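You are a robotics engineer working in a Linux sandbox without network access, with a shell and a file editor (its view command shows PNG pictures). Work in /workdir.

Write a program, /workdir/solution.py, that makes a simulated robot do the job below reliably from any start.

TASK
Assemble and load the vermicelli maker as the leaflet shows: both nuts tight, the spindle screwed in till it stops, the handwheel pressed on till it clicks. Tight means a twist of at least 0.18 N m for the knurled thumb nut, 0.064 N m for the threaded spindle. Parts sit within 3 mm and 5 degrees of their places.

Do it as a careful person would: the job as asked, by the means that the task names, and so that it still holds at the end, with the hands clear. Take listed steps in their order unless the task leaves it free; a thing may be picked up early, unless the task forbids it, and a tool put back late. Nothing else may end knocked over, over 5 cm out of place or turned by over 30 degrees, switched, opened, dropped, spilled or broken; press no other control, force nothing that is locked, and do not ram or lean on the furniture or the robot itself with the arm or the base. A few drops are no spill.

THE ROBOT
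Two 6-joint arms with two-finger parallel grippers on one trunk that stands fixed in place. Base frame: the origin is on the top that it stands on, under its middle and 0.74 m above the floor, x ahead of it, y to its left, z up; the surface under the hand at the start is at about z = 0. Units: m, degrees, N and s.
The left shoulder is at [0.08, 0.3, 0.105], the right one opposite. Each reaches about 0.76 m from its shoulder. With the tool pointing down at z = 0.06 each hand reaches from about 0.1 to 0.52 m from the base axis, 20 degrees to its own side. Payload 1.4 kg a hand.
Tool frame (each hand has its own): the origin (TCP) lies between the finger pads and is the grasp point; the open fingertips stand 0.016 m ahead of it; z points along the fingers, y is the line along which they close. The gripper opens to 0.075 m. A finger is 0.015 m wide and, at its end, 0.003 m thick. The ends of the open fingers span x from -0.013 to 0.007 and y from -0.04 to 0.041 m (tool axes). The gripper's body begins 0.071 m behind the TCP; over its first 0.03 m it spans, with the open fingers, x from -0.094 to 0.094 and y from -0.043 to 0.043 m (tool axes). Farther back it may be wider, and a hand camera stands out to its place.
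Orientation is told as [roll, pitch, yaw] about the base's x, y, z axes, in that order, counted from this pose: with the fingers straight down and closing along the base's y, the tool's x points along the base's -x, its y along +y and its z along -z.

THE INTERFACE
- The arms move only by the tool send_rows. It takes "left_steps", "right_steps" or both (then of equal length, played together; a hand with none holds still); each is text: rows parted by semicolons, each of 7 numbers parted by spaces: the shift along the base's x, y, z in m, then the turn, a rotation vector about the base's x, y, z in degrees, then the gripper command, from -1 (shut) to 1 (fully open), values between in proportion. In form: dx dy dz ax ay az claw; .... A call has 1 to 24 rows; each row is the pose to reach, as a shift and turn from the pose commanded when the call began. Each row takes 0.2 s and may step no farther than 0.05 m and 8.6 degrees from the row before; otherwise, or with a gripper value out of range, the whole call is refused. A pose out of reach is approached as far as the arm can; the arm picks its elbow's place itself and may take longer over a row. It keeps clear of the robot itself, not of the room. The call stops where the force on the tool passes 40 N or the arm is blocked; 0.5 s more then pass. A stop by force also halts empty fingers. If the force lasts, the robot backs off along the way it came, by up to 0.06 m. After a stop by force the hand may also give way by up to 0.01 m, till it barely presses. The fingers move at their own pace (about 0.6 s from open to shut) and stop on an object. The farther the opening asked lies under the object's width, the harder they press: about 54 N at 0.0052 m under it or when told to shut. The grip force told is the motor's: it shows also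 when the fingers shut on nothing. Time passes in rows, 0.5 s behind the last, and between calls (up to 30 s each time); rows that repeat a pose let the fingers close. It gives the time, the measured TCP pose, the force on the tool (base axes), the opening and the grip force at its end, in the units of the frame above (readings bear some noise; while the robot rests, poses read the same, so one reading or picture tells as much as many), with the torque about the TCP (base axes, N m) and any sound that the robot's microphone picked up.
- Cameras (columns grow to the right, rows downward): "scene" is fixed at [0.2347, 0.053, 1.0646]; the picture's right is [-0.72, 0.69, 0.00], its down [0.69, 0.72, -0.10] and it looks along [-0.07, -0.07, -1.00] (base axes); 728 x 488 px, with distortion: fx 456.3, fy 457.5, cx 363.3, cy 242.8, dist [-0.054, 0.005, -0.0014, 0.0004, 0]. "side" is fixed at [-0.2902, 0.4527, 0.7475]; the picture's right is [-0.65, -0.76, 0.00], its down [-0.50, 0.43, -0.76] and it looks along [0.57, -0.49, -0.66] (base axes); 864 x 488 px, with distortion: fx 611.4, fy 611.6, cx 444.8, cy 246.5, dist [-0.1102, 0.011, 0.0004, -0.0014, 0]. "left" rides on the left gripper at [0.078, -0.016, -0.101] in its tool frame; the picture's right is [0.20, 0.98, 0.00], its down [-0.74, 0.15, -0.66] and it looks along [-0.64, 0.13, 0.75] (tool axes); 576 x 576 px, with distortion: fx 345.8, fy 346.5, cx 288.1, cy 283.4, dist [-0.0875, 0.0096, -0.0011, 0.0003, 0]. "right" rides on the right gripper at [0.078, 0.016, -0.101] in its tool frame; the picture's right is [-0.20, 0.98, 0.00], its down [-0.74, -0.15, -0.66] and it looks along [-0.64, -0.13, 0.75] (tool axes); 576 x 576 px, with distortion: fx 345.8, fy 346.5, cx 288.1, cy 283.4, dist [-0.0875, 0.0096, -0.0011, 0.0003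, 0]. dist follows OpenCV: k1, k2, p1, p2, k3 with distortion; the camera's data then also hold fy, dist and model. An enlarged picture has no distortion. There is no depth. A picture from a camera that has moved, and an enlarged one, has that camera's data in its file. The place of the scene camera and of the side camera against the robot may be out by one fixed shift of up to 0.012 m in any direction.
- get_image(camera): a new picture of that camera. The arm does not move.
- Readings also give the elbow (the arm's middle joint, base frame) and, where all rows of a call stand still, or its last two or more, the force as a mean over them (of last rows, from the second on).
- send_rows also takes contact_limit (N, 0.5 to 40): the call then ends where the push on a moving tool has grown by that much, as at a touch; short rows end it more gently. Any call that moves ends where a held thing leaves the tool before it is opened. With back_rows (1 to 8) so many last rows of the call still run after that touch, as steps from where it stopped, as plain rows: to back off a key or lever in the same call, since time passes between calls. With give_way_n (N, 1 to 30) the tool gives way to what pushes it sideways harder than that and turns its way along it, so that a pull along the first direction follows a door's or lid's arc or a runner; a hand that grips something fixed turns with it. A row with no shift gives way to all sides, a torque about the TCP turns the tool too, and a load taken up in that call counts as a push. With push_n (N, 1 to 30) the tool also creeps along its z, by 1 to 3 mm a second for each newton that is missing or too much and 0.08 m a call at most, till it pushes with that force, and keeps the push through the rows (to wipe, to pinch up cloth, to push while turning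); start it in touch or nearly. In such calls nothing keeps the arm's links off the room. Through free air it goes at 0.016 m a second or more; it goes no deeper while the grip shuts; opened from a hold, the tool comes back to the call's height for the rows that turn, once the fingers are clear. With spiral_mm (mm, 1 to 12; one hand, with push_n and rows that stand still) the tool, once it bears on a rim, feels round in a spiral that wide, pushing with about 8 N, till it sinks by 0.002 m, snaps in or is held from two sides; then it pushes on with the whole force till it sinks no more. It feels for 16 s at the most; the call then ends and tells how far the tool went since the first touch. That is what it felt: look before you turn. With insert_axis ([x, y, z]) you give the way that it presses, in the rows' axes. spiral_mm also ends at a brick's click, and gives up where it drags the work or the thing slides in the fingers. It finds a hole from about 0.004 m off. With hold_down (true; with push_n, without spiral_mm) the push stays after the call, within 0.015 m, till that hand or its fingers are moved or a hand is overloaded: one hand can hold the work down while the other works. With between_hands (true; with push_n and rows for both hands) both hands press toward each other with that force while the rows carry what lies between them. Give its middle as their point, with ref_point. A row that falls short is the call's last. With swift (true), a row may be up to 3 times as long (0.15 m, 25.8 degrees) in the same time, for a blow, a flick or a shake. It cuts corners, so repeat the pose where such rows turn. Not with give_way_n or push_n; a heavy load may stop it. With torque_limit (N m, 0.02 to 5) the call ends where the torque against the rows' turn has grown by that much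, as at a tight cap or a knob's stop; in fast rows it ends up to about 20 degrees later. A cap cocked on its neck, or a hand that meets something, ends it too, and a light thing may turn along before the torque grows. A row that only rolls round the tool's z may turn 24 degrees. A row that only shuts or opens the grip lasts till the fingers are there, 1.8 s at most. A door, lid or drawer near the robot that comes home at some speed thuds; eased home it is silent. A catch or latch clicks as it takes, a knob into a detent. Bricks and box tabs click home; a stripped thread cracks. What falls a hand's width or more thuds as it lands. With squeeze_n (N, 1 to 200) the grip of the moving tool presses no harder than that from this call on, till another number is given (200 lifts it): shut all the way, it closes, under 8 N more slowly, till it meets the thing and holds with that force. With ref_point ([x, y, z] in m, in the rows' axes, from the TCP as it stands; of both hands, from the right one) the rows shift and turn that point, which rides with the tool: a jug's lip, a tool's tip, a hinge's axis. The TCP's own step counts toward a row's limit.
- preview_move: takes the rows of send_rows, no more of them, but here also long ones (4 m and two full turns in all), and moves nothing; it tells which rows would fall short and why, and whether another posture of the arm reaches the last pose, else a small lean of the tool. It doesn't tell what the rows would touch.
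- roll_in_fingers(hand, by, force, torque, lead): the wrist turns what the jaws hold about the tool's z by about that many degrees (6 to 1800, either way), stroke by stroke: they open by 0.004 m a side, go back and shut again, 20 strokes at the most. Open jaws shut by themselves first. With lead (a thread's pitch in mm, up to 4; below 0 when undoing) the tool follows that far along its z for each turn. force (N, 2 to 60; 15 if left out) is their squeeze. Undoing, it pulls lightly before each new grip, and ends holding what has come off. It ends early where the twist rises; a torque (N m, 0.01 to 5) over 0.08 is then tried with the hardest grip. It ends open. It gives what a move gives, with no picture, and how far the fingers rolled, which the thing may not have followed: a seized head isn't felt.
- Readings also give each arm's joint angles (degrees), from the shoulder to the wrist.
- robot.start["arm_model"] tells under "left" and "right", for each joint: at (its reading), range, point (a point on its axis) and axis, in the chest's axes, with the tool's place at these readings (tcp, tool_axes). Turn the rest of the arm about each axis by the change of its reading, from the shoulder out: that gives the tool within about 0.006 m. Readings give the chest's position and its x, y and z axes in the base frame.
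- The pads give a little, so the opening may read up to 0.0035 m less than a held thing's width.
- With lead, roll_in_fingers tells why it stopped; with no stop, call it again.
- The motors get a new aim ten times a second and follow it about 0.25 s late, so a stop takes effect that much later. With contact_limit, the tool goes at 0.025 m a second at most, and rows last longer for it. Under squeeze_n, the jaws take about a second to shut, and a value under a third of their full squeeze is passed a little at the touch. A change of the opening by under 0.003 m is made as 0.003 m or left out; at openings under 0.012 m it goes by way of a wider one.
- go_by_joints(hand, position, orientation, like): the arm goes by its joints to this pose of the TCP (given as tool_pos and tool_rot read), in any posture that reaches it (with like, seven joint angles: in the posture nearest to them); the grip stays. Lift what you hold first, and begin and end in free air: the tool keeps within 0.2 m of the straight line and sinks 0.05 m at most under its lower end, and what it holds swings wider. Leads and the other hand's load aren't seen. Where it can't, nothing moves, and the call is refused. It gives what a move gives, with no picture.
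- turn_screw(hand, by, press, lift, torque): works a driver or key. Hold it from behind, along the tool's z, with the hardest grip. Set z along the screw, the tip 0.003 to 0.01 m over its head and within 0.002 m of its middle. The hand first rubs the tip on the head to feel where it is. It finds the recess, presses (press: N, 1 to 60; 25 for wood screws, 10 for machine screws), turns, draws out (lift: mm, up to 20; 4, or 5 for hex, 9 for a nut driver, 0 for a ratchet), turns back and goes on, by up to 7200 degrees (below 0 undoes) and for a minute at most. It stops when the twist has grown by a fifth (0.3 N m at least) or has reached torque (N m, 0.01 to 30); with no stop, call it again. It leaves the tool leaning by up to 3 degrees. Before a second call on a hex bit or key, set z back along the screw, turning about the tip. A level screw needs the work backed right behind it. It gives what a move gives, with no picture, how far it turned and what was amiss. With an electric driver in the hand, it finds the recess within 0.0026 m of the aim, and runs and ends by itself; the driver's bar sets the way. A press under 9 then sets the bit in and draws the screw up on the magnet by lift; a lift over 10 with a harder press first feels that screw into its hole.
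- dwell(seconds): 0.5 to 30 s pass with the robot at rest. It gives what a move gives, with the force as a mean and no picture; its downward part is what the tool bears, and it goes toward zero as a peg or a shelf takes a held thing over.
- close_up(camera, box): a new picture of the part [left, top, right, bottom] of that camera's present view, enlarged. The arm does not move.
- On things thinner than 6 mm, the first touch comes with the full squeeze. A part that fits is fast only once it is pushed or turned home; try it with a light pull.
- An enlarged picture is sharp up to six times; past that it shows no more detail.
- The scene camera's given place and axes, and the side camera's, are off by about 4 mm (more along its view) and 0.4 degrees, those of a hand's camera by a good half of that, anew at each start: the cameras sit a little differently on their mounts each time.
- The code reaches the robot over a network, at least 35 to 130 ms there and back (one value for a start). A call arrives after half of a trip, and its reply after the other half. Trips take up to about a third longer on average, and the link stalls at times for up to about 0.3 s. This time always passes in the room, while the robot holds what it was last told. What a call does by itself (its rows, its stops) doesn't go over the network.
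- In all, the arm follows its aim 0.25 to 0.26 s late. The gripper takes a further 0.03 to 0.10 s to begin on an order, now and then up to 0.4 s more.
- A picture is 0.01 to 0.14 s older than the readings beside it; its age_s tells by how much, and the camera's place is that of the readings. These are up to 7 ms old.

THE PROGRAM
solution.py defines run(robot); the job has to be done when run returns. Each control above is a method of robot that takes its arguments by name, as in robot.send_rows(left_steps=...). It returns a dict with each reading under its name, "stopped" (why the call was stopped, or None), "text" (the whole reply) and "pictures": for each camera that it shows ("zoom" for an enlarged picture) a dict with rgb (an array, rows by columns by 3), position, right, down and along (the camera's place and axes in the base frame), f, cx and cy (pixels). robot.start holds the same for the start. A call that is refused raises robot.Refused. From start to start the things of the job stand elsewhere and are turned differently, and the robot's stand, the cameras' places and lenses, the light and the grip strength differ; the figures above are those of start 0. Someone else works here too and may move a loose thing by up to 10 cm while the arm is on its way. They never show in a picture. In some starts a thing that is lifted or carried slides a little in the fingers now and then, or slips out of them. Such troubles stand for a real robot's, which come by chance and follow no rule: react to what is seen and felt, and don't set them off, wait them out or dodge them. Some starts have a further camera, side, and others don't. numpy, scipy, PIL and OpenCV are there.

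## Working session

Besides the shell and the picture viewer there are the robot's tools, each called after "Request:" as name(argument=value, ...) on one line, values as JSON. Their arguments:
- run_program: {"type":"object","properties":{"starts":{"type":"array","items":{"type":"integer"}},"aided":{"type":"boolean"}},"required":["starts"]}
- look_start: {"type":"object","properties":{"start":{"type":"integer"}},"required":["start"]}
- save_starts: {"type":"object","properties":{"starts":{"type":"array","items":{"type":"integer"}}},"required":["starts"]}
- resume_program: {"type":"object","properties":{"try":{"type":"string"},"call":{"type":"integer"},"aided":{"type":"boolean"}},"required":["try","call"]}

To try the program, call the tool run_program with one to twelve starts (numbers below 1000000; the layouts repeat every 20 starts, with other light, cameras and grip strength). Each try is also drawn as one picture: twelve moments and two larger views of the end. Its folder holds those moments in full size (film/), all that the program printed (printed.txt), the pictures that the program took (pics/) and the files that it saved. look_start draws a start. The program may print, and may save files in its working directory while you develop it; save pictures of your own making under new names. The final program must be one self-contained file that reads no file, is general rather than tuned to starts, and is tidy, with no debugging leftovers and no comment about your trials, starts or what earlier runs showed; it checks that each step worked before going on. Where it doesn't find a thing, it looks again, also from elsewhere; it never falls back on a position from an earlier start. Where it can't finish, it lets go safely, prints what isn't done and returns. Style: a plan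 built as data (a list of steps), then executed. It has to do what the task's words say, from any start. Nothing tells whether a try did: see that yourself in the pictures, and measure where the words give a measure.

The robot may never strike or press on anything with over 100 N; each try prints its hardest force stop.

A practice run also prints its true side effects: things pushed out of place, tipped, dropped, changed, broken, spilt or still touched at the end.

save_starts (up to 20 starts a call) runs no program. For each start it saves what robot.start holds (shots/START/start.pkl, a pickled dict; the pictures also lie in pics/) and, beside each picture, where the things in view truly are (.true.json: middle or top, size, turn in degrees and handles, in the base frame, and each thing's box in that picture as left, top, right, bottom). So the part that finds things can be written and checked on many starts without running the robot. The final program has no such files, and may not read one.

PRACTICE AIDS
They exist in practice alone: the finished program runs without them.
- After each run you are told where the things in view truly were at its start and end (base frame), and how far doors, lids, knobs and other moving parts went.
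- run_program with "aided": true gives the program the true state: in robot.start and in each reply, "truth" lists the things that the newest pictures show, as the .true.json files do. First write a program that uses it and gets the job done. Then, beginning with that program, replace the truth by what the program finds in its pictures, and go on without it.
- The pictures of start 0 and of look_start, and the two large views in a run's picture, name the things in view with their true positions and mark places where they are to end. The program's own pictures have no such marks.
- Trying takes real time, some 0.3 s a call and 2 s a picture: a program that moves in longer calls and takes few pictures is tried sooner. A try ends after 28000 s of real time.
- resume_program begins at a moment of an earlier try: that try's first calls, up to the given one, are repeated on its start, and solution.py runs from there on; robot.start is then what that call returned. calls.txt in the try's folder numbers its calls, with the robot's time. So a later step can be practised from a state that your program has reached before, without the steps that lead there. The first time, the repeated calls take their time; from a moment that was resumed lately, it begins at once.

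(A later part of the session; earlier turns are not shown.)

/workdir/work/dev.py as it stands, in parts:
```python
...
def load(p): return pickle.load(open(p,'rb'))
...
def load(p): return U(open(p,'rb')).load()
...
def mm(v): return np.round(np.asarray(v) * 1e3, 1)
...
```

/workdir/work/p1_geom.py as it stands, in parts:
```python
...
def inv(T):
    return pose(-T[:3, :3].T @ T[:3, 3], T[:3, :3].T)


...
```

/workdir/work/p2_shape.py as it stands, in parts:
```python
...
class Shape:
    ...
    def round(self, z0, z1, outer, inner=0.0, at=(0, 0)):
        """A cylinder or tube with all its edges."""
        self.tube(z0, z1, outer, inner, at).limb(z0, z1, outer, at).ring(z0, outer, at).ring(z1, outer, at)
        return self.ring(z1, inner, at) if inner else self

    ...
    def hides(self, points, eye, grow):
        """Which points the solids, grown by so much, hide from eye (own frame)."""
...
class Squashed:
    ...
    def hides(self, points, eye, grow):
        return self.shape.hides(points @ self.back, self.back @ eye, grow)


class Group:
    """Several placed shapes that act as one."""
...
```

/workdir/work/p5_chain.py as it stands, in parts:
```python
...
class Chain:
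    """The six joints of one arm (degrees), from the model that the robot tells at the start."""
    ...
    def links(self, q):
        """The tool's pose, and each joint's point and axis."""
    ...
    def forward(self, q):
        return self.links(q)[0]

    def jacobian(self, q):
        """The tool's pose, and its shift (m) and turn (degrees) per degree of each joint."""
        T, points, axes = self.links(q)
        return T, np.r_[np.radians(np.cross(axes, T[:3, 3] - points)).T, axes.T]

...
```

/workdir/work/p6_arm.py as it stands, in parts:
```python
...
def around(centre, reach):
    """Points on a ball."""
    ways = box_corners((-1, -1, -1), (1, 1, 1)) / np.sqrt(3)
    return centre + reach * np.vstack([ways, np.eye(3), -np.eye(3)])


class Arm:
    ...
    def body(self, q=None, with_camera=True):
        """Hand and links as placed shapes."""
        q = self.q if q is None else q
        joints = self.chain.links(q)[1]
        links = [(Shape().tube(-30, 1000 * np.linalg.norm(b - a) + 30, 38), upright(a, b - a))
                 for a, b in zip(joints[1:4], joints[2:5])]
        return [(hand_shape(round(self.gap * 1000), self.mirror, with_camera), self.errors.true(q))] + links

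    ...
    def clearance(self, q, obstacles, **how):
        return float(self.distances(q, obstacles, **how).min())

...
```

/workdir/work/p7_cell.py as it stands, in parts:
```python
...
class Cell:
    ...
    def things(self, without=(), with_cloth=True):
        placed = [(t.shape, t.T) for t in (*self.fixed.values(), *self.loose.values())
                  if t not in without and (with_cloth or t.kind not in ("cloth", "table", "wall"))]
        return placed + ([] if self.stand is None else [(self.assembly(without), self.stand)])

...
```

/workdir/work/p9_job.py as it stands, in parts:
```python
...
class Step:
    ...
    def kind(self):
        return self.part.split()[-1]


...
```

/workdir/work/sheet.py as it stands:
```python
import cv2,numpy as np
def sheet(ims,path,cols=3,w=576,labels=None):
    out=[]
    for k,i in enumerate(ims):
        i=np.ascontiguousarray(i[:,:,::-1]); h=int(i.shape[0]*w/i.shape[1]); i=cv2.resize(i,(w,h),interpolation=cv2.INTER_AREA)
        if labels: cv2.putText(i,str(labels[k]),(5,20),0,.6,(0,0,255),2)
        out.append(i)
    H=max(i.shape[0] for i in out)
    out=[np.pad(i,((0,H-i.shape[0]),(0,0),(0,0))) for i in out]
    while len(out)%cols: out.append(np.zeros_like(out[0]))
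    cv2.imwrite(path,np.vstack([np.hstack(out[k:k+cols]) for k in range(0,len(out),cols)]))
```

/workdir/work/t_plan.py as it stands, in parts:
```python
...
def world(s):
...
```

```bash
cd /workdir/work; cat > t_tuck.py <<'E'
from dev import *
st=load('/workdir/shots/0/start.pkl')
for side in ('left','right'):
    c=Chain(st,side)
    for q in ([0,-60,110,80,90,0],[0,-50,110,70,90,0],[0,-45,100,70,90,0],[0,-40,100,70,90,0],[0,-40,110,60,90,0],[0,25,76,79,90,0],[0,-30,100,70,90,0],[0,-60,130,60,90,0]):
        q=np.array(q,float); T,P,A=c.links(q); J=c.jacobian(q)[1]
        Ji=np.linalg.inv(J)
        print(side,q,'tcp',mm(T[:3,3]),'wrist',mm(P[3]-c.base),mm(P[4]-c.base),mm(P[5]-c.base),'deg per cm',np.round(np.linalg.norm(Ji[:,:3],axis=1)*.01,1),'per deg',np.round(np.linalg.norm(Ji[:,3:],axis=1),1))
E
python3 t_tuck.py; grep -h "robot:" ../runs/024_*/log.txt | grep -v "^.*robot: stops" | cut -c1-600 | head -12; tail -12 ../runs/024_start41/log.txt
```

```text
left [  0. -60. 110.  80.  90.   0.] tcp [156.1 300.2 252.3] wrist [-59.6  -0.  376.3] [ 22.5  -0.  359. ] [ 24.2   0.  306.1] deg per cm [200.9   2.2   3.    2.3 153.9 129.2] per deg [60.3  0.9  0.6  0.7 45.2 39. ]
left [  0. -50. 110.  70.  90.   0.] tcp [215.6 300.2 261. ] wrist [ -0.1  -0.  385. ] [ 82.   -0.  367.7] [ 83.6   0.  314.8] deg per cm [10.1  2.2  3.   2.3  7.8  6.5] per deg [3.  0.9 0.8 0.8 3.3 2. ]
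left [  0. -45. 100.  70.  90.   0.] tcp [231.1 300.2 307.5] wrist [ -0.4  -0.  417.2] [ 82.9  -0.  407.1] [ 89.1   0.  354.6] deg per cm [9.5 2.2 3.2 2.3 7.8 5.5] per deg [2.9 0.9 0.9 1.  3.3 1.7]
left [  0. -40. 100.  70.  90.   0.] tcp [248.1 300.2 293.6] wrist [ 32.4  -0.  417.6] [114.5  -0.  400.3] [116.2   0.  347.3] deg per cm [6.4 2.2 3.2 2.3 4.9 4.1] per deg [1.9 0.9 0.9 1.  2.5 1.4]
left [  0. -40. 110.  60.  90.   0.] tcp [275.7 300.2 259.3] wrist [ 60.   -0.  383.3] [142.1  -0.1 366. ] [143.7   0.  313.1] deg per cm [4.9 2.2 3.  2.3 3.8 3.2] per deg [1.5 0.9 0.9 1.  2.1 1.2]
left [ 0. 25. 76. 79. 90.  0.] tcp [399.5 300.2 116.1] wrist [383.5  -0.  292.3] [423.   -0.1 218.3] [383.5   0.  183. ] deg per cm [1.5 2.5 4.3 2.6 0.  1.5] per deg [0.4 1.  1.3 1.3 1.  1. ]
left [  0. -30. 100.  70.  90.   0.] tcp [278.3 300.2 261.5] wrist [ 97.7  -0.  409.7] [175.5  -0.1 378.4] [167.9   0.  326. ] deg per cm [3.9 2.2 3.2 2.3 2.5 3. ] per deg [1.2 0.9 0.9 1.  1.7 1.2]
left [  0. -60. 130.  60.  90.   0.] tcp [216.7 300.2 189. ] wrist [  1.   -0.  313.1] [ 83.1  -0.  295.7] [ 84.7   0.  242.8] deg per cm [9.9 2.4 2.6 2.5 7.6 6.4] per deg [3.  1.  0.7 0.6 3.3 1.9]
right [  0. -60. 110.  80.  90.   0.] tcp [ 156.1 -299.8  252.3] wrist [-59.5   0.1 376.4] [ 22.5  -0.  359.1] [ 24.2   0.  306.1] deg per cm [197.5   2.2   3.    2.3 151.3 126.9] per deg [59.3  0.9  0.6  0.7 44.5 38.4]
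right [  0. -50. 110.  70.  90.   0.] tcp [ 215.5 -299.8  261. ] wrist [ -0.    0.1 385.1] [ 82.   -0.  367.8] [ 83.6   0.  314.8] deg per cm [10.1  2.2  3.   2.3  7.8  6.5] per deg [3.  0.9 0.8 0.8 3.3 2. ]
right [  0. -45. 100.  70.  90.   0.] tcp [ 231.  -299.8  307.5] wrist [ -0.4   0.1 417.3] [ 82.8  -0.  407.2] [ 89.1   0.  354.6] deg per cm [9.5 2.2 3.2 2.3 7.8 5.5] per deg [2.9 0.9 0.9 1.  3.3 1.7]
right [  0. -40. 100.  70.  90.   0.] tcp [ 248.1 -299.8  293.5] wrist [ 32.5   0.1 417.6] [114.5  -0.  400.4] [116.2   0.  347.4] deg per cm [6.4 2.2 3.2 2.3 4.9 4.1] per deg [1.9 0.9 0.9 1.  2.5 1.4]
right [  0. -40. 110.  60.  90.   0.] tcp [ 275.6 -299.8  259.2] wrist [ 60.    0.  383.3] [142.   -0.  366.1] [143.7   0.  313.1] deg per cm [4.9 2.2 3.  2.3 3.8 3.2] per deg [1.5 0.9 0.9 1.  2.1 1.2]
right [ 0. 25. 76. 79. 90.  0.] tcp [ 399.4 -299.8  116.2] wrist [383.6   0.  292.3] [423.1  -0.  218.4] [383.5   0.  183.1] deg per cm [1.5 2.5 4.3 2.6 0.  1.5] per deg [0.4 1.  1.3 1.3 1.  1. ]
right [  0. -30. 100.  70.  90.   0.] tcp [ 278.3 -299.8  261.5] wrist [ 97.7   0.  409.7] [175.5  -0.  378.5] [167.9   0.  326. ] deg per cm [3.9 2.2 3.2 2.3 2.5 3. ] per deg [1.2 0.9 0.9 1.  1.7 1.2]
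right [  0. -60. 130.  60.  90.   0.] tcp [ 216.7 -299.8  189. ] wrist [  1.1   0.1 313.1] [ 83.1  -0.  295.8] [ 84.7   0.  242.8] deg per cm [9.9 2.4 2.6 2.5 7.6 6.4] per deg [3.  1.  0.6 0.6 3.3 1.9]
[117 188s]   robot: right hand out of reach, approached as far as the arm can: row 11 (row 11: the arm can't take that pose from this posture; short by 0.005 m and 1.0 degrees)
[199 321s]   robot: right hand out of reach, approached as far as the arm can: row 6 (row 6: joint 4 at its end (1 is at the shoulder); short by 0.013 m and 6.0 degrees)
[637 1321s]   robot: left hand out of reach, approached as far as the arm can: row 15 (row 15: the arm can't take that pose from this posture; short by 0.009 m and 3.0 degrees)
[642 1328s]   robot: right hand out of reach, approached as far as the arm can: row 9 (row 9: joint 4 at its end (1 is at the shoulder); short by 0.02 m and 6.0 degrees)
[694 1435s]   robot: heard: snap
[697 1442s]   robot: right hand out of reach, approached as far as the arm can: row 5 (row 5: joint 4 at its end (1 is at the shoulder); short by 0.005 m and 2.0 degrees) | stops so far: 1 | stopped in row 5 (right hand): the arm was blocked; the commanded pose is now the measured one
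[702 1454s]   robot: left hand out of reach, approached as far as the arm can: row 12 (row 12: the arm can't take that pose from this posture; short by 0.028 m and 5.0 degrees) | stops so far: 1
[708 1468s]   robot: right hand out of reach, approached as far as the arm can: row 13 (row 13: joint 4 at its end (1 is at the shoulder); short by 0.007 m and 2.0 degrees) | stops so far: 1
[172 283s]   robot: left hand out of reach, approached as far as the arm can: row 6 (row 6: the arm can't take that pose from this posture; short by 0.02 m and 6.0 degrees)
[1276 2761s]   robot: heard: snap
[1303 2806s]   robot: right hand out of reach, approached as far as the arm can: row 6 (row 6: joint 4 at its end (1 is at the shoulder); short by 0.005 m and 1.0 degrees) | stops so far: 1, the hardest at 40 N
[1308 2815s]   robot: left hand out of reach, approached as far as the arm can: row 12 (row 12: joint 4 at its end (1 is at the shoulder); short by 0.008 m and 2.0 degrees) | stops so far: 1, the hardest at 40 N
    ~~~~~~~~~~~~^^
  File "solution.py", line 1412, in begin
    cell.park(arm)
    ~~~~~~~~~^^^^^
  File "solution.py", line 1080, in park
    arm.travel(arm.reach(pose([0.2, arm.chain.base[1], 0.25], leaning(0, 32))))
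    ~~~~~~~~~~^^^^^^^^^^^^^^^^^^^^^^^^^^^^^^^^^^^^^^^^^^^^^^^^^^^^^^^^^^^^^^^^^
  File "solution.py", line 952, in travel
    if np.abs(goal - self.aim).max() > 0.5:
              ~~~~~^~~~~~~~~~
TypeError: unsupported operand type(s) for -: 'NoneType' and 'float'
{'wall send_rows': 40, 'n send_rows': 11, 'wall get_image': 4, 'n get_image': 3, 'wall close_up': 54, 'n close_up': 31} cpu 34
```

```bash
cd /workdir/work; cat ed.py; cat t_plan.py; cat p1_geom.py; cat build.sh
```

```text
def sub(f,a,b,n=1):
    s=open(f).read(); assert s.count(a)>=1,(f,a); open(f,'w').write(s.replace(a,b,n))
def cut(f,a,b,new):
    s=open(f).read(); i=s.index(a); j=s.index(b,i+1) if b else len(s); open(f,'w').write(s[:i]+new+s[j:])
from dev import *
import dev,time,os
DBG['verbose']=os.environ.get('V')
NAME={'rack':'spindle board','board':'barrel board','spindle':'threaded spindle','barrel':'press barrel','stand':'maker stand'}
def world(s):
    st=load(f'/workdir/shots/{s}/start.pkl'); things={}
    for f in glob.glob(f'/workdir/shots/{s}/pics/*.true.json'):
        for t in json.load(open(f))['things']: things[t['name'],tuple(t['centre'])]=t
    tr=lambda kind:[t for t in things.values() if t['name'].endswith(NAME.get(kind,kind))]
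    cell=Cell(type('R',(),{'start':st})())
    for a in cell.arms: a.q=a.aim=np.array([0,-60,110,80,90,0.]); a.T=a.errors.true(a.q)
    def flat(kind):
        t=tr(kind)[0]; R=rot([0,0,t['yaw']+90]); return pose((np.array(t['centre'])-R@SHAPES[kind].middle)*[1,1,0],R)
    cell.stand=flat('stand')
    for k in ('board','rack','leaflet'): cell.fixed[k]=Thing(k,SHAPES[k],flat(k))
    cell.fixed['wall']=Thing('wall',Shape().block((-900, 0, 0), (1200, 300, 900), edges=False),pose([0,cell.stand[1,3]+.58,0]))
    for n in ('napkin','t-shirt'):
        for t in tr(n)[:1]: cell.fixed[n]=Thing('cloth',Cloth().tube(0,35,70).tube(0,60,45),pose([*t['centre'][:2],0]))
    for kind in GRIPS:
        for t in tr(kind):
            p=np.array(t['centre']); b=min((cell.fixed[k] for k in ('board','rack')),key=lambda b:np.linalg.norm(b.T[:3,3]-p)); o=(p-b.T[:3,3])[:2]/[.13,.1125]
            out=np.array([np.sign(o[0]),0,0]) if abs(o[0])>abs(o[1]) else np.array([0,np.sign(o[1]),0])
            R=rot([0,0,t['yaw']-90]) if kind=='crossbar' else rot([0,0,t['yaw']+90])@rot([0,90,0]) if t['tilt']>80 else rot(np.cross(UP,out)*t['tilt'])
            if t['tilt']>80: R=rot([0,0,{1:-7,2:-96}.get(s,t['yaw']-90)])@rot([0,90,0])
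            cell.add_loose(Thing(kind,SHAPES[kind],pose(p-R@SHAPES[kind].middle,R)))
    return cell
if __name__=='__main__':
  for s in map(int,sys.argv[1:]) if sys.argv[1:] else range(20):
    cell=world(s); out=[]; t00=time.time()
    for step in PLAN:
        P=Planner(cell,step); L=[]; dev.log=lambda *a:L.append(a); t0=time.time()
        if step.action=='screw':
            S=[Strokes(P,a) for a in cell.arms]; out.append('~'+'/'.join(f'{x.first-x.last:.0f}@{angle(x.hold[:3,2],-UP):.0f}' if x.hold is not None else '-' for x in S)); cell.mounted[step.part].T[2,3]=step.place; continue
        if not cell.lying(step.kind): out.append(step.kind+' ?'); cell.mounted[step.part]=Thing(step.kind,SHAPES[step.kind],pose([0,step.side,step.place])); continue
        part=min(cell.lying(step.kind),key=lambda t:tilt(t.T)); h=P.direct_hold(part); txt=step.kind[:3]+(f'({tilt(part.T):.0f})' if tilt(part.T)>20 else '')
        if h:
            w,hi=P.placing(h.arm,h.grip,inv(h.tool),[part]); txt+=f" {h.arm.side[0]}{angle(h.tool[:3,2],-UP)*-np.sign(h.tool[2,0]):.0f} {h.worth*1e3:.0f}/{w*1e3:.0f}"
            if step.force:
                q=h.arm.reach(shifted(hi,-.015*UP)); txt+=f" m{h.arm.chain.margin(h.arm.chain.bearing(q,apply(cell.stand,P.centre),-38*UP)):.0f}"
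        else:
            h=P.turning_hold(part); txt+=' TURN '+str([a[1:] for a in L if 'turning' in a[0]][-1:])
        if time.time()-t0>8: txt+=f' {time.time()-t0:.0f}s'
        if os.environ.get('V'): print(step.part,*L,sep='\n')
        out.append(txt); del cell.loose[part.name]; part.T=pose([0,step.side,step.place]); cell.mounted[step.part]=part
    print(s,f'{time.time()-t00:.0f}s',' | '.join(out),flush=True)
import functools
import itertools
import re
from collections import Counter
from dataclasses import dataclass

import cv2
import numpy as np
from scipy.optimize import least_squares
from scipy.spatial import ConvexHull
from scipy.spatial.transform import Rotation

UP = np.array([0.0, 0.0, 1.0])
TOOL_DOWN = np.diag([-1.0, 1.0, -1.0])


# ---------------------------------------------------------------- poses

def unit(v):
    v = np.asarray(v, float)
    return v / max(np.linalg.norm(v), 1e-12)


def rot(vector):
    """Rotation matrix of a rotation vector in degrees."""
    return cv2.Rodrigues(np.radians(np.asarray(vector, float)))[0]


def rotvec(matrix):
    return Rotation.from_matrix(matrix[:3, :3]).as_rotvec(degrees=True)


def pose(position=(0, 0, 0), rotation=None):
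    out = np.eye(4)
    out[:3, 3] = position
    if rotation is not None:
        out[:3, :3] = rotation
    return out


def inv(T):
    return pose(-T[:3, :3].T @ T[:3, 3], T[:3, :3].T)


def apply(T, points):
    return np.asarray(points, float) @ T[:3, :3].T + T[:3, 3]


def shifted(T, shift):
    return pose(T[:3, 3] + shift, T[:3, :3])


def turned(T, vector, about=None):
    """T turned by a rotation vector (degrees, outer axes) about a point, by default its own origin."""
    about = T[:3, 3] if about is None else np.asarray(about, float)
    R = rot(vector)
    return pose(about + R @ (T[:3, 3] - about), R @ T[:3, :3])


def swing(a, b):
    """The shortest rotation vector (degrees) that takes direction a to direction b."""
    axis = np.cross(a, b)
    return unit(axis) * np.degrees(np.arctan2(np.linalg.norm(axis), np.dot(a, b)))


def angle(a, b):
    return np.degrees(np.arctan2(np.linalg.norm(np.cross(a, b)), np.dot(a, b)))


def upright(position, axis=UP):
    return pose(position, rot(swing(UP, unit(axis))))


def leaning(yaw, lean):
    """Tool axes: fingers down, then leaning forward by lean, then heading turned by yaw."""
    return rot([0, 0, yaw]) @ rot([0, -lean, 0]) @ TOOL_DOWN


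def wrap(degrees, period=360.0):
    return (degrees + period / 2) % period - period / 2


def difference(a, b):
    """Shift (m) and turn (degrees) that lead from pose b to pose a."""
    return np.r_[a[:3, 3] - b[:3, 3], np.degrees(cv2.Rodrigues(a[:3, :3] @ b[:3, :3].T)[0].ravel())]


def between(a, b, share):
    step = difference(b, a) * share
    return turned(shifted(a, step[:3]), step[3:])


def tilt(T):
    return angle(T[:3, 2], UP)


def heading(direction):
    return np.degrees(np.arctan2(direction[1], direction[0]))


def levelled(T, position):
    """T at another position, with its z axis swung upright."""
    return pose(position, rot(swing(T[:3, 2], UP)) @ T[:3, :3])


def from_segment(points, a, b):
    share = np.clip((points - a) @ (b - a) / np.dot(b - a, b - a), 0, 1)
    return np.linalg.norm(points - a - np.outer(share, b - a), axis=1)
#!/bin/bash
# build.sh <main file>: development build
cd /workdir/work
cat p[0-9]_*.py dbg.py main1.py "$1" > ../solution.py
python3 -m py_compile ../solution.py && echo built
```

```bash
cd /workdir/work; cat p2_shape.py p4_view.py; sed -n 1,150p p8_find.py
```

```text
# ---------------------------------------------------------------- shapes

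FAR = 0.04


class Shape:
    """A thing as solids (which hide and collide) and the edges that a camera sees of it. Built in mm."""

    def __init__(self):
        self.tubes, self.hulls, self.corners = [], [], []
        self.rings, self.limbs, self.lines, self.hoops = [], [], [], []
        self.low, self.high = np.full(3, np.inf), np.full(3, -np.inf)

    @property
    def middle(self):
        return (self.low + self.high) / 2

    def cover(self, points):
        self.low = np.minimum(self.low, np.min(points, axis=0) / 1000)
        self.high = np.maximum(self.high, np.max(points, axis=0) / 1000)
        return self

    def ring(self, z, r, at=(0, 0)):
        self.rings.append(np.array([*at, z, r]) / 1000)
        return self

    def limb(self, z0, z1, r, at=(0, 0)):
        self.limbs.append(np.array([*at, z0, z1, r]) / 1000)
        return self

    def line(self, a, b):
        self.lines.append(np.array([a, b]) / 1000)
        return self

    def hoop(self, z, radius, thickness):
        self.hoops.append(np.array([z, radius, thickness]) / 1000)
        return self.tube(z - 0.7 * thickness, z + 0.7 * thickness, radius + 0.7 * thickness, radius - 0.7 * thickness)

    def tube(self, z0, z1, outer, inner=0.0, at=(0, 0)):
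        self.tubes.append(np.array([*at, z0, z1, outer, inner]) / 1000)
        rim = np.add(at, outer * np.array([(np.cos(t), np.sin(t)) for t in np.arange(16) * np.pi / 8]))
        self.corners.append(np.array([(x, y, z) for x, y in rim for z in (z0, z1)]) / 1000)
        return self.cover([(at[0] - outer, at[1] - outer, z0), (at[0] + outer, at[1] + outer, z1)])

    def round(self, z0, z1, outer, inner=0.0, at=(0, 0)):
        """A cylinder or tube with all its edges."""
        self.tube(z0, z1, outer, inner, at).limb(z0, z1, outer, at).ring(z0, outer, at).ring(z1, outer, at)
        return self.ring(z1, inner, at) if inner else self

    def hull(self, corners):
        self.hulls.append(np.unique(ConvexHull(np.array(corners) / 1000).equations.round(7), axis=0))
        self.corners.append(np.array(corners) / 1000)
        return self.cover(corners)

    def block(self, low, high, edges=True):
        corners = box_corners(low, high)
        for a, b in itertools.combinations(corners, 2):
            if edges and np.count_nonzero(a != b) == 1:
                self.line(a, b)
        return self.hull(corners)

    def edges(self, eye, step):
        """Points along the edges and outlines as seen from eye, and their directions (own frame)."""
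        points, ways = [], []

        def straight(a, b):
            n = int(np.clip(np.linalg.norm(b - a) / step, 2, 60))
            points.append(a + np.outer((np.arange(n) + 0.5) / n, b - a))
            ways.append(np.tile(unit(b - a), (n, 1)))

        def circle(r):
            n = int(np.clip(2 * np.pi * r / step, 12, 96))
            t = np.arange(n) * 2 * np.pi / n
            return np.c_[np.cos(t), np.sin(t), 0 * t], np.c_[-np.sin(t), np.cos(t), 0 * t]

        for x, y, z, r in self.rings:
            out, along = circle(r)
            points.append([x, y, z] + r * out)
            ways.append(along)
        for x, y, z0, z1, r in self.limbs:
            distance = np.hypot(eye[0] - x, eye[1] - y)
            if distance > 1.15 * r:
                for side in (-1, 1):
                    t = np.arctan2(eye[1] - y, eye[0] - x) + side * np.arccos(r / distance)
                    foot = np.array([x + r * np.cos(t), y + r * np.sin(t), z0])
                    straight(foot, foot + (z1 - z0) * UP)
        for z, radius, r in self.hoops:
            out, along = circle(radius)
            core = z * UP + radius * out
            a, b = np.sum((eye - core) * out, axis=1), eye[2] - z
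            for side in (-1, 1):
                t = np.arctan2(b, a) + side * np.arccos(np.clip(r / np.hypot(a, b), 0, 1))
                points.append(core + r * (np.cos(t)[:, None] * out + np.sin(t)[:, None] * UP))
                ways.append(along)
        for a, b in self.lines:
            straight(a, b)
        return np.vstack(points), np.vstack(ways)

    def hides(self, points, eye, grow):
        """Which points the solids, grown by so much, hide from eye (own frame)."""
        ray = eye - points
        hidden = np.zeros(len(points), bool)
        dz = np.where(np.abs(ray[:, 2]) < 1e-9, 1e-9, ray[:, 2])
        for x, y, z0, z1, outer, inner in self.tubes:
            ta, tb = (z0 - grow - points[:, 2]) / dz, (z1 + grow - points[:, 2]) / dz
            t0, t1 = np.maximum(np.minimum(ta, tb), 0), np.minimum(np.maximum(ta, tb), 1)
            p, d = points[:, :2] - (x, y), ray[:, :2]
            nearest = np.clip(-np.sum(p * d, axis=1) / (np.sum(d * d, axis=1) + 1e-12), t0, t1)
            r0, r1, least = (np.linalg.norm(p + t[:, None] * d, axis=1) for t in (t0, t1, nearest))
            hidden |= (t0 < t1) & (least < outer + grow) & (np.maximum(r0, r1) > (inner - grow if inner else -1))
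        for planes in self.hulls:
            height = points @ planes[:, :3].T + planes[:, 3] - grow
            rate = ray @ planes[:, :3].T
            t = -height / np.where(np.abs(rate) < 1e-12, 1e-12, rate)
            t0 = np.where(rate <= -1e-12, t, 0).max(axis=1, initial=0)
            t1 = np.where(rate > -1e-12, t, 1).min(axis=1, initial=1)
            hidden |= t0 < t1
        return hidden

    def distance(self, points):
        """How far each point is from the solids (own frame; below zero inside, FAR at the most)."""
        result = np.full(len(points), FAR)
        near = np.all((points > self.low - FAR) & (points < self.high + FAR), axis=1)
        if not near.any():
            return result
        points, best = points[near], result[near]
        for x, y, z0, z1, outer, inner in self.tubes:
            r = np.hypot(points[:, 0] - x, points[:, 1] - y)
            dr = np.maximum(r - outer, inner - r if inner else -1.0)
            dz = np.maximum(z0 - points[:, 2], points[:, 2] - z1)
            best = np.minimum(best, np.hypot(np.maximum(dr, 0), np.maximum(dz, 0)) + np.minimum(np.maximum(dr, dz), 0))
        for planes in self.hulls:
            best = np.minimum(best, (points @ planes[:, :3].T + planes[:, 3]).max(axis=1))
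        result[near] = best
        return result


class Cloth(Shape):
    """Something that is better avoided but gives way to a touch."""

    def distance(self, points):
        plain = super().distance(points)
        return np.maximum(plain, 0.0075 + 0.1 * plain)


class Squashed:
    """The look of a soft shape that is flattened to a share of its width along a direction."""

    def __init__(self, shape, direction, share):
        self.shape = shape
        self.squash, self.back = (np.eye(3) + (k - 1) * np.outer(direction, direction) for k in (share, 1 / share))

    def edges(self, eye, step):
        return [part @ self.squash for part in self.shape.edges(self.back @ eye, step)]

    def hides(self, points, eye, grow):
        return self.shape.hides(points @ self.back, self.back @ eye, grow)


class Group:
    """Several placed shapes that act as one."""

    def __init__(self, members):
        self.members = [(shape, T, inv(T)) for shape, T in members]

    def edges(self, eye, step):
        found = [(*shape.edges(apply(back, eye), step), T) for shape, T, back in self.members]
        return np.vstack([apply(T, p) for p, _, T in found]), np.vstack([w @ T[:3, :3].T for _, w, T in found])

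    def hides(self, points, eye, grow):
        hidden = np.zeros(len(points), bool)
        for shape, _, back in self.members:
            hidden |= shape.hides(apply(back, points), apply(back, eye), grow)
        return hidden

    def distance(self, points):
        best = np.full(len(points), FAR)
        for shape, _, back in self.members:
            best = np.minimum(best, shape.distance(apply(back, points)))
        return best


def box_corners(low, high):
    return np.array(list(itertools.product(*zip(low, high))), float)


def corners_of(shape, T):
    return apply(T, box_corners(shape.low, shape.high))


def skin(pieces, spacing):
    """Points (m) spread over the faces of convex pieces (mm)."""
    points = []
    for corners in pieces:
        corners = np.array(corners, float)
        for a, b, c in corners[ConvexHull(corners).simplices]:
            n = int(max(np.linalg.norm(b - a), np.linalg.norm(c - a), np.linalg.norm(c - b)) / spacing) + 1
            i, j = np.array([(i, j) for i in range(n + 1) for j in range(n + 1 - i)]).T / n
            points.append(a + np.outer(i, b - a) + np.outer(j, c - a))
    points = np.vstack([np.array(corners, float) for corners in pieces] + points)
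    return points[np.unique(np.rint(points / spacing), axis=0, return_index=True)[1]] / 1000


# ---------------------------------------------------------------- pictures and model fitting

def camera_pose(picture):
    axes = np.array([picture["right"], picture["down"], picture["along"]], float).T
    return pose(picture["position"], Rotation.from_matrix(axes).as_matrix())


class View:
    """A picture without distortion, and where its camera stood."""

    def __init__(self, picture, place=None):
        self.T = camera_pose(picture) if place is None else place
        self.f, self.centre = float(picture["f"]), np.array([picture["cx"], picture["cy"]], float)
        self.rgb = np.ascontiguousarray(picture["rgb"], np.uint8)
        if picture.get("dist") is not None:
            lens = np.array([[self.f, 0, self.centre[0]], [0, picture.get("fy", self.f), self.centre[1]], [0, 0, 1]])
            ideal = lens.copy()
            ideal[1, 1] = self.f
            self.rgb = cv2.undistort(self.rgb, lens, np.array(picture["dist"], float), None, ideal)
        self.size = np.array(self.rgb.shape[1::-1])
        self.blurs = {}

    @property
    def eye(self):
        return self.T[:3, 3]

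    def project(self, points):
        local = apply(inv(self.T), np.atleast_2d(points))
        return self.centre + self.f * local[:, :2] / np.maximum(local[:, 2:], 1e-3), local[:, 2]

    def on_level(self, pixel, z):
        ray = self.T[:3, :3] @ np.append((np.asarray(pixel) - self.centre) / self.f, 1.0)
        return self.eye + ray * (z - self.eye[2]) / ray[2]

    def inside(self, pixels, margin=3):
        return np.all((pixels >= margin) & (pixels <= self.size - 1 - margin), axis=-1)

    def blurred(self, sigma):
        if sigma not in self.blurs:
            self.blurs[sigma] = cv2.GaussianBlur(self.rgb.astype(np.float32), (0, 0), sigma)
        return self.blurs[sigma]

    def sample(self, pixels, sigma=1.0):
        pixels = np.ascontiguousarray(pixels, np.float32)
        grid = pixels if pixels.ndim == 3 else pixels[None]
        values = cv2.remap(self.blurred(sigma), grid, None, cv2.INTER_LINEAR, borderMode=cv2.BORDER_REPLICATE)
        return values if pixels.ndim == 3 else values[0]


class Outline:
    """The visible edge points of a placed shape in one view: pixels, normals and how they move with the shape."""

    def __init__(self, shape, T, view, blockers=(), spacing=7.0):
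        eye = apply(inv(T), view.eye)
        points, ways = shape.edges(eye, max(spacing * np.linalg.norm(eye) / view.f, 0.0008))
        seen = ~shape.hides(points, eye, -0.0003)
        self.index = np.flatnonzero(seen)
        points, ways = apply(T, points[seen]), ways[seen] @ T[:3, :3].T
        pixels, depth = view.project(points)
        seen = view.inside(pixels) & (depth > 0.02)
        for other, place in blockers:
            back = inv(place)
            seen[seen] = ~other.hides(apply(back, points[seen]), apply(back, view.eye), 0.0003)
        self.index, self.points, self.pixels, depth = self.index[seen], points[seen], pixels[seen], depth[seen]
        along = view.project(self.points + 1e-4 * ways[seen])[0] - self.pixels
        along /= np.linalg.norm(along, axis=1, keepdims=True) + 1e-12
        self.normals = np.c_[-along[:, 1], along[:, 0]]
        slope = -np.sum(self.normals * (self.pixels - view.centre), axis=1)
        pull = (np.c_[view.f * self.normals, slope] / depth[:, None]) @ view.T[:3, :3].T
        self.jacobian = np.c_[pull, np.cross(self.points - T[:3, 3], pull)]
        self.view = view

    def profiles(self, reach, stride):
        """Edge strength across each point, at offsets from -reach to reach strides."""
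        steps = np.arange(-reach - 1, reach + 2) * stride
        across = self.pixels[:, None] + steps[None, :, None] * self.normals[:, None]
        along = 2.0 * stride * np.c_[self.normals[:, 1], -self.normals[:, 0]][:, None]
        colour = sum(self.view.sample(across + k * along, 0.9 * stride) for k in (-1, 0, 1)) / 3
        return np.linalg.norm(colour[:, 2:] - colour[:, :-2], axis=2)

    def match(self, reach, stride):
        """For each point the offset (pixels) to the likeliest edge, and how clear that edge is (0 to 1)."""
        strength = self.profiles(reach + 1, stride)
        before, here, after = strength[:, :-2], strength[:, 1:-1], strength[:, 2:]
        clear = np.where((here >= before) & (here > after), here ** 2 / (here ** 2 + 100.0), 0.0)
        steps = np.arange(-reach, reach + 1)
        best = np.argmax(clear * np.exp(-0.5 * (steps / (0.8 * reach)) ** 2), axis=1)
        row = np.arange(len(best))
        a, b, c = before[row, best], here[row, best], after[row, best]
        fine = np.clip(0.5 * (a - c) / np.minimum(a - 2 * b + c, -1e-6), -0.5, 0.5)
        return (steps[best] + fine) * stride, clear[row, best]

    def best_shift(self, radius):
        """The shift in pixels, within a radius, that lays the outline on the picture's edges."""
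        scale = max(radius / 20.0, 1.5)
        small = cv2.resize(self.view.rgb, None, fx=1 / scale, fy=1 / scale, interpolation=cv2.INTER_AREA)
        reach = int(np.ceil(radius / scale))
        maps = np.pad(edge_maps(small), ((0, 0), (reach + 1, reach + 1), (reach + 1, reach + 1)))
        total = np.zeros((2 * reach + 1, 2 * reach + 1), np.float32)
        cells = np.rint((self.pixels + 0.5) / scale - 0.5).astype(int) + 1
        for (u, v), k in zip(cells, direction_bins(self.normals)):
            total += maps[k, v:v + 2 * reach + 1, u:u + 2 * reach + 1]
        steps = np.arange(-reach, reach + 1)
        total *= 1 - 0.1 * (steps[:, None] ** 2 + steps ** 2) / reach ** 2
        v, u = np.unravel_index(np.argmax(total), total.shape)
        return np.array([steps[u], steps[v]]) * scale


def direction_bins(normals):
    return np.rint(np.arctan2(normals[:, 1], normals[:, 0]) / np.pi * 8).astype(int) % 8


def edge_maps(rgb):
    """For eight directions, how clearly (0 to 1) each pixel lies on an edge across that direction."""
    image = cv2.GaussianBlur(rgb.astype(np.float32), (0, 0), 0.7)
    gx, gy = cv2.Sobel(image, -1, 1, 0) / 4, cv2.Sobel(image, -1, 0, 1) / 4
    xx, xy, yy = (gx * gx).sum(axis=2), (gx * gy).sum(axis=2), (gy * gy).sum(axis=2)
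    maps = []
    for t in np.arange(8) * np.pi / 8:
        power = np.cos(t) ** 2 * xx + 2 * np.cos(t) * np.sin(t) * xy + np.sin(t) ** 2 * yy
        maps.append(power / (xx + yy + 200.0) * (power / (xx + yy + 1e-3)) ** 3)
    return np.array(maps, np.float32)


def stiffness(shift, turn, axes=None):
    """A prior on a pose from its spreads (m, degrees; one number or three along the given axes)."""
    axes = np.eye(3) if axes is None else axes[:3, :3]
    out = np.zeros((6, 6))
    out[:3, :3] = axes @ np.diag(np.ones(3) / np.square(shift)) @ axes.T
    out[3:, 3:] = axes @ np.diag(np.ones(3) / np.square(np.radians(turn))) @ axes.T
    return out


class Fit:
    """A fitted pose, with the share of the outline that lies on edges and the information that the fit holds."""

    def __init__(self, T, score, count, information):
        self.T, self.score, self.count, self.information = T, score, count, information
        self.evidence = count * (score - 0.35)


def fit(shape, guess, views, prior, blockers=(), search=0.0, coarse=3):
    """Lay a shape on the edges in the views, starting from a guess that may be off by search (m) across the view."""
    T = guess.copy()
    if search:
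        first = Outline(shape, T, views[0], blockers)
        if len(first.pixels) >= 10:
            depth = np.median(views[0].project(first.points)[1])
            shift = first.best_shift(search * views[0].f / depth) * depth / views[0].f
            T = shifted(T, views[0].T[:3, :2] @ shift)
    information, score, count = np.zeros((6, 6)), 0.0, 0
    for stride in [s for s in (4.0, 3.0, 2.0) if s <= coarse for _ in range(3)] + [1.0] * 4:
        outlines = [o for o in (Outline(shape, T, view, blockers) for view in views) if len(o.pixels)]
        count = sum(len(o.pixels) for o in outlines)
        if count < 10:
            return Fit(guess, 0.0, count, np.zeros((6, 6)))
        offset, clear = np.hstack([o.match(4, stride) for o in outlines])
        J = np.vstack([o.jacobian for o in outlines])
        away = np.r_[T[:3, 3] - guess[:3, 3], np.radians(rotvec(T[:3, :3] @ guess[:3, :3].T))]
        step = np.zeros(6)
        for width in (3.0, 2.0, 1.2, 1.0):
            weight = clear / (1 + ((offset - J @ step) / (width * stride)) ** 2) ** 2 / (2.0 * stride) ** 2
            information = J.T @ (weight[:, None] * J)
            step = np.linalg.solve(information + prior, J.T @ (weight * offset) - prior @ away)
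        T = turned(shifted(T, step[:3]), np.degrees(step[3:]))
        score = float(np.mean(clear * np.exp(-0.5 * ((offset - J @ step) / 1.3) ** 2)))
    return Fit(T, score, count, information)


def fit_in_depth(shape, guess, views, prior, blockers, eye, depths):
    """The best of several fits that begin nearer to and farther from an eye."""
    ray = unit(guess[:3, 3] - eye)
    rough = max((fit(shape, shifted(guess, depth * ray), views, prior, blockers) for depth in depths), key=lambda f: f.score)
    return fit(shape, rough.T, views, prior, blockers, coarse=2)


# ---------------------------------------------------------------- finding things

AREA = np.array([[0.0, -0.72], [0.76, 0.72]])
TABLE_COLOUR = np.array([0.483, 0.64, 0.562], np.float32)
COLOURS = {
    "green": ((125, 0.13, 0.22), (175, 0.42, 2.0)),
    "blue": ((195, 0.25, 0.15), (235, 1.0, 2.0)),
    "red": ((-10, 0.42, 0.2), (18, 1.0, 2.0)),
    "pink": ((-40, 0.25, 0.25), (-8, 0.8, 2.0)),
    "tan": ((20, 0.12, 0.15), (62, 1.0, 2.0)),
    "white": ((-60, 0.0, 0.55), (300, 0.14, 2.0)),
    "dark": ((-60, 0.0, 0.0), (300, 1.0, 0.42)),
}


@dataclass
class Look:
    """How a thing shows from above: a colour that fills a share of a patch (m) round its middle.

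    tipped are its tilts where it lies over a board's edge, fallen those in which it may lie otherwise than upright.
    """
    colour: str
    patch: float
    share: float
    tipped: tuple = ()
    fallen: tuple = ()
    yaws: range = None
    rolls: bool = False


LOOKS = {
    "stand": Look("blue", 0.1, 0.4, yaws=range(0, 180, 4)),
    "board": Look("tan", 0.2, 0.55, yaws=range(0, 180, 3)),
    "leaflet": Look("not green", 0.1, 0.8, yaws=range(-30, 31, 2)),
    "crossbar": Look("blue", 0.06, 0.12, (), (90, 180, 270), yaws=range(0, 180, 4)),
    "handwheel": Look("dark", 0.07, 0.15, (10,), (150,)),
    "piston": Look("red", 0.04, 0.25, (15,), (135, 180)),
    "dough": Look("white", 0.03, 0.4, (14,), (90,), rolls=True),
    "spindle": Look("not green", 0.03, 0.2, (), (84,)),
    "barrel": Look("not green", 0.04, 0.1, (14,), (90,)),
    "die": Look("tan", 0.04, 0.4, (13,), (90, 180)),
    "nut": Look("tan", 0.02, 0.3, (14, 32, 50), (90, 180)),
}


def attitudes(kind, tilts):
    """The turns of a thing that is tilted by these angles, in all directions."""
    turns = []
    for by in tilts:
        count = int(np.pi * SHAPES[kind].high[2] * np.sin(np.radians(by)) / 0.008 + 8) if by % 180 else 1
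        turns += [rot([0, 0, yaw]) @ rot([0, by, 0]) for yaw in LOOKS[kind].yaws or np.arange(count) * 360 / count]
    return turns


def resting(shape, R, view, pixel, floor):
    """The pose of a turned shape that rests on a floor and has its middle at a pixel."""
    height = -((np.vstack(shape.corners) - shape.middle) @ R[2]).min()
    return pose(view.on_level(pixel, floor + height) - R @ shape.middle, R)


class TopView(View):
    """One camera's pictures of the table, joined and redrawn as if it looked straight down."""

    PIXEL = 0.00125

    def __init__(self, views):
        eye, size = views[0].eye, tuple(int(n) for n in (AREA[1] - AREA[0])[::-1] / self.PIXEL)
        cx, cy = (AREA[1] - eye[:2])[::-1] / self.PIXEL
        super().__init__(dict(rgb=np.zeros((size[1], size[0], 3)), f=eye[2] / self.PIXEL, cx=cx, cy=cy),
                         pose(eye, np.array([[0, -1, 0], [-1, 0, 0], [0, 0, -1]])))
        self.covered = np.zeros(size[::-1], bool)
        grid = np.dstack([*np.meshgrid(np.arange(size[0]), np.arange(size[1])), np.ones(size[::-1])])
        rays = (grid - [cx, cy, 0]).reshape(-1, 3) * [1, 1, self.f] @ self.T[:3, :3].T
        for view in views:
            pixels, depth = view.project(eye + rays)
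            seen = (view.inside(pixels, 1) & (depth > 0)).reshape(size[::-1])
            self.rgb[seen] = view.sample(pixels.reshape(*seen.shape, 2), 0.5)[seen]
            self.covered |= seen
        smooth = self.blurred(1.2)
        hue, saturation, _ = np.moveaxis(cv2.cvtColor(smooth / 255, cv2.COLOR_RGB2HSV), 2, 0)
        greenish = (np.abs(hue - 140) < 45) & (saturation > 0.15)
        table = np.median(smooth[greenish], axis=0) if greenish.any() else 255 * TABLE_COLOUR
        self.hsv = cv2.cvtColor(smooth * (TABLE_COLOUR / table), cv2.COLOR_RGB2HSV)
        self.hsv[..., 0] = wrap(self.hsv[..., 0] - 120) + 120

    def edges(self, image, ignored):
        """The image's edge maps, spread a little, without the ignored pixels."""
        inner = cv2.erode(self.covered.astype(np.uint8), disc(3)) & ~ignored
        return np.array([cv2.GaussianBlur(cv2.dilate(m, None), (0, 0), 0.8) for m in edge_maps(image) * inner])

    def coloured(self, name):
        inside = cv2.inRange(self.hsv, *map(np.float32, COLOURS[name.split()[-1]])) > 0
        return (inside != name.startswith("not")) & self.covered

    def share(self, mask, patch):
        return cv2.blur(mask.astype(np.float32), (int(patch / self.PIXEL) | 1,) * 2)

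    def silhouette(self, placed, margin=0.0):
        """The pixels that placed shapes cover."""
        mask = np.zeros(self.covered.shape, np.uint8)
        for shape, T in placed:
            for piece in shape.corners:
                pixels, depth = self.project(apply(T, piece))
                if depth.min() > 0.02:
                    cv2.fillConvexPoly(mask, cv2.convexHull(np.rint(pixels).astype(np.int32)), 1)
        return cv2.distanceTransform(1 - mask, cv2.DIST_L2, 3) * self.PIXEL <= margin

    def candidates(self, kind, edges, taken, count, fallen=False):
        """The poses, outside the taken pixels, at which a thing's outline lies best on the edges."""
        shape, look = SHAPES[kind], LOOKS[kind]
        turns = attitudes(kind, (0, *look.tipped) + (look.fallen if fallen or look.rolls else ()))
        allowed = (self.share(self.coloured(look.colour), look.patch) >= look.share) & self.covered & ~taken
        cell, floor = int(0.1 * self.f), 0.005 if kind in GRIPS else 0.0
        edges = np.pad(edges, ((0, 0), (cell, cell), (cell, cell)))
        best, which = np.zeros(allowed.shape, np.float32), np.zeros(allowed.shape, int)
        for top, left in itertools.product(*(range(0, n, cell) for n in allowed.shape)):
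            rows, columns = np.nonzero(allowed[top:top + cell, left:left + cell])
            if not len(rows):
                continue
            low, size = np.array([left + columns.min(), top + rows.min()]), np.array([np.ptp(columns), np.ptp(rows)]) + 1
            box = slice(low[1], low[1] + size[1]), slice(low[0], low[0] + size[0])
            for k, R in enumerate(turns):
                outline = Outline(shape, resting(shape, R, self, low + size // 2, floor), self, spacing=4.0)
                total = np.zeros(size[::-1], np.float32)
                for (u, v), way in zip(np.rint(outline.pixels).astype(int) - size // 2 + cell, direction_bins(outline.normals)):
                    total += edges[way, v:v + size[1], u:u + size[0]]
                total /= len(outline.pixels) + 8
                which[box][total > best[box]] = k
                best[box] = np.maximum(best[box], total)
        best[~allowed], found = 0, []
        while len(found) < count and best.max() > 0.3:
            v, u = np.unravel_index(np.argmax(best), best.shape)
            found.append(resting(shape, turns[which[v, u]], self, (u, v), floor))
            if DBG.get('verbose'): print('     cand', kind, round(float(best[v, u]), 2), mm(Thing(kind, shape, found[-1]).middle), round(tilt(found[-1]))) #dbg
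            cv2.circle(best, (int(u), int(v)), int(0.6 * np.max(shape.high - shape.low) / self.PIXEL), 0, -1)
        return found

    def table_end(self):
        """The y of the table's left end, if the view shows it."""
        table = cv2.morphologyEx(self.coloured("green").astype(np.uint8), cv2.MORPH_OPEN, np.ones((9, 9))) > 0
        beyond = self.covered & ~self.coloured("pink")
        ends = [u for v, u in enumerate(np.argmax(table, axis=1)) if u > 12 and beyond[v, u - 12]]
        if len(ends) > 80 and np.percentile(ends, 10) > np.percentile(ends, 40) - 12:
            return self.on_level((np.percentile(ends, 25), 0), 0.0)[1]
        return None

    def over_table(self):
        table = np.zeros(self.covered.shape, np.uint8)
```

```bash
cd /workdir/work; cat > t_tuck.py <<'E'
from t_plan import *
Ws=[world(s) for s in range(20)]
print(Ws[0].arms[0].chain.axes[0],Ws[0].arms[1].chain.axes[0])
for name,side in (('left',0),('right',1)):
  for q in [[0,-60,110,80,90,0]]+[[j*(1-2*side),-50,110,70,90,0] for j in (0,15,20,25,35,45,55)]:
    q=np.array(q,float); hid=[];cl=[]
    for c in Ws:
        a=c.arms[side]; G=Group(a.body(q))
        for p in c.loose.values():
            h=G.hides(around(p.middle,p.radius*.8),c.scene.T[:3,3],0.01).mean()
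            if h>.1: hid.append(p.kind[:3]+f'{h:.1f}')
        cl.append(a.clearance(q,Group(c.things())))
    print(name,q,mm(a.chain.forward(q)[:3,3]),'elbow',mm(a.chain.links(q)[1][2]),'clear',mm(min(cl)),len(hid),hid[:12])
E
python3 t_tuck.py
```

```text
[ 0.  0. -1.] [0. 0. 1.]
left [  0. -60. 110.  80.  90.   0.] [156.1 300.1 252.2] elbow [-148.8  300.1  236.9] clear 39.9 4 ['bar0.1', 'die1.0', 'dou1.0', 'die0.4']
left [  0. -50. 110.  70.  90.   0.] [215.6 300.1 260.9] elbow [-122.4  300.1  274.6] clear 40.0 8 ['bar0.6', 'bar0.6', 'die1.0', 'dou1.0', 'die0.4', 'bar0.8', 'die0.8', 'pis0.1']
left [ 15. -50. 110.  70.  90.   0.] [210.3 259.8 260.9] elbow [-116.2  347.3  274.6] clear 40.0 16 ['bar1.0', 'bar0.3', 'bar0.1', 'bar0.3', 'bar0.6', 'die0.5', 'die1.0', 'dou0.8', 'pis0.2', 'dou1.0', 'die0.4', 'dou0.5']
left [ 20. -50. 110.  70.  90.   0.] [206.2 246.8 260.9] elbow [-111.4  362.4  274.6] clear 40.0 15 ['bar1.0', 'bar0.3', 'bar0.4', 'bar0.5', 'die0.9', 'die1.0', 'dou0.9', 'pis0.5', 'dou1.0', 'die0.2', 'dou0.5', 'bar1.0']
left [ 25. -50. 110.  70.  90.   0.] [201.  234.3 260.9] elbow [-105.3  377.1  274.6] clear 40.0 15 ['bar1.0', 'bar0.3', 'bar0.6', 'die1.0', 'die1.0', 'dou0.8', 'pis0.8', 'die0.3', 'dou1.0', 'die0.3', 'dou0.4', 'bar1.0']
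left [ 35. -50. 110.  70.  90.   0.] [187.4 210.8 260.9] elbow [-89.4 404.6 274.6] clear 30.2 17 ['bar1.0', 'bar0.2', 'bar0.2', 'bar0.1', 'bar0.6', 'die0.8', 'die1.0', 'dou0.6', 'pis1.0', 'die0.7', 'dou1.0', 'die0.6']
left [ 45. -50. 110.  70.  90.   0.] [170.  190.  260.9] elbow [-69.  429.  274.6] clear 5.9 17 ['die0.4', 'bar1.0', 'bar0.4', 'bar0.4', 'bar0.6', 'die0.7', 'die1.0', 'dou0.7', 'pis1.0', 'die0.4', 'dou1.0', 'die0.4']
left [ 55. -50. 110.  70.  90.   0.] [149.2 172.5 260.9] elbow [-44.7 449.4 274.6] clear -14.5 15 ['bar0.4', 'bar0.1', 'bar0.2', 'bar0.4', 'die1.0', 'die1.0', 'dou1.0', 'pis1.0', 'die0.4', 'dou1.0', 'dou0.5', 'bar0.4']
right [  0. -60. 110.  80.  90.   0.] [ 156.2 -299.9  252.2] elbow [-148.7 -299.9  236.9] clear 39.9 2 ['nut0.4', 'han0.6']
right [  0. -50. 110.  70.  90.   0.] [ 215.6 -299.9  260.9] elbow [-122.4 -299.9  274.6] clear 40.0 10 ['nut1.0', 'spi0.4', 'spi0.6', 'nut1.0', 'spi0.3', 'spi0.1', 'spi0.6', 'han1.0', 'nut0.5', 'spi0.3']
right [-15. -50. 110.  70.  90.   0.] [ 210.3 -340.2  260.9] elbow [-116.1 -252.7  274.6] clear 40.0 5 ['spi0.3', 'spi0.2', 'nut0.6', 'spi0.5', 'han1.0']
right [-20. -50. 110.  70.  90.   0.] [ 206.2 -353.2  260.9] elbow [-111.3 -237.5  274.6] clear 40.0 3 ['spi0.2', 'spi0.3', 'han0.9']
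right [-25. -50. 110.  70.  90.   0.] [ 201.  -365.7  260.9] elbow [-105.3 -222.8  274.6] clear 40.0 2 ['spi0.2', 'han0.7']
right [-35. -50. 110.  70.  90.   0.] [ 187.5 -389.2  260.9] elbow [ -89.4 -195.3  274.6] clear 40.0 1 ['han0.2']
right [-45. -50. 110.  70.  90.   0.] [ 170.  -410.   260.9] elbow [ -68.9 -171.   274.6] clear 40.0 0 []
right [-55. -50. 110.  70.  90.   0.] [ 149.2 -427.5  260.9] elbow [ -44.6 -150.6  274.6] clear 40.0 0 []
```

```bash
cd /workdir/work; sed -i 's/j\*(1-2\*side)/-j/; s/((.left.,0),(.right.,1))/(("left",0),)/' t_tuck.py; python3 t_tuck.py
```

```text
[ 0.  0. -1.] [0. 0. 1.]
left [  0. -60. 110.  80.  90.   0.] [156.1 300.1 252.2] elbow [-148.8  300.1  236.9] clear 39.9 4 ['bar0.1', 'die1.0', 'dou1.0', 'die0.4']
left [  0. -50. 110.  70.  90.   0.] [215.6 300.1 260.9] elbow [-122.4  300.1  274.6] clear 40.0 8 ['bar0.6', 'bar0.6', 'die1.0', 'dou1.0', 'die0.4', 'bar0.8', 'die0.8', 'pis0.1']
left [-15. -50. 110.  70.  90.   0.] [210.3 340.4 260.9] elbow [-116.2  252.9  274.6] clear 40.0 4 ['bar0.1', 'die0.3', 'dou0.6', 'die0.1']
left [-20. -50. 110.  70.  90.   0.] [206.2 353.3 260.9] elbow [-111.4  237.7  274.6] clear 40.0 1 ['dou0.4']
left [-25. -50. 110.  70.  90.   0.] [201.  365.9 260.9] elbow [-105.3  223.   274.6] clear 40.0 1 ['dou0.1']
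left [-35. -50. 110.  70.  90.   0.] [187.5 389.4 260.9] elbow [-89.4 195.5 274.6] clear 22.0 0 []
left [-45. -50. 110.  70.  90.   0.] [170.  410.2 260.9] elbow [-69.  171.2 274.6] clear 5.4 0 []
left [-55. -50. 110.  70.  90.   0.] [149.2 427.6 260.9] elbow [-44.6 150.8 274.6] clear -6.1 0 []
```

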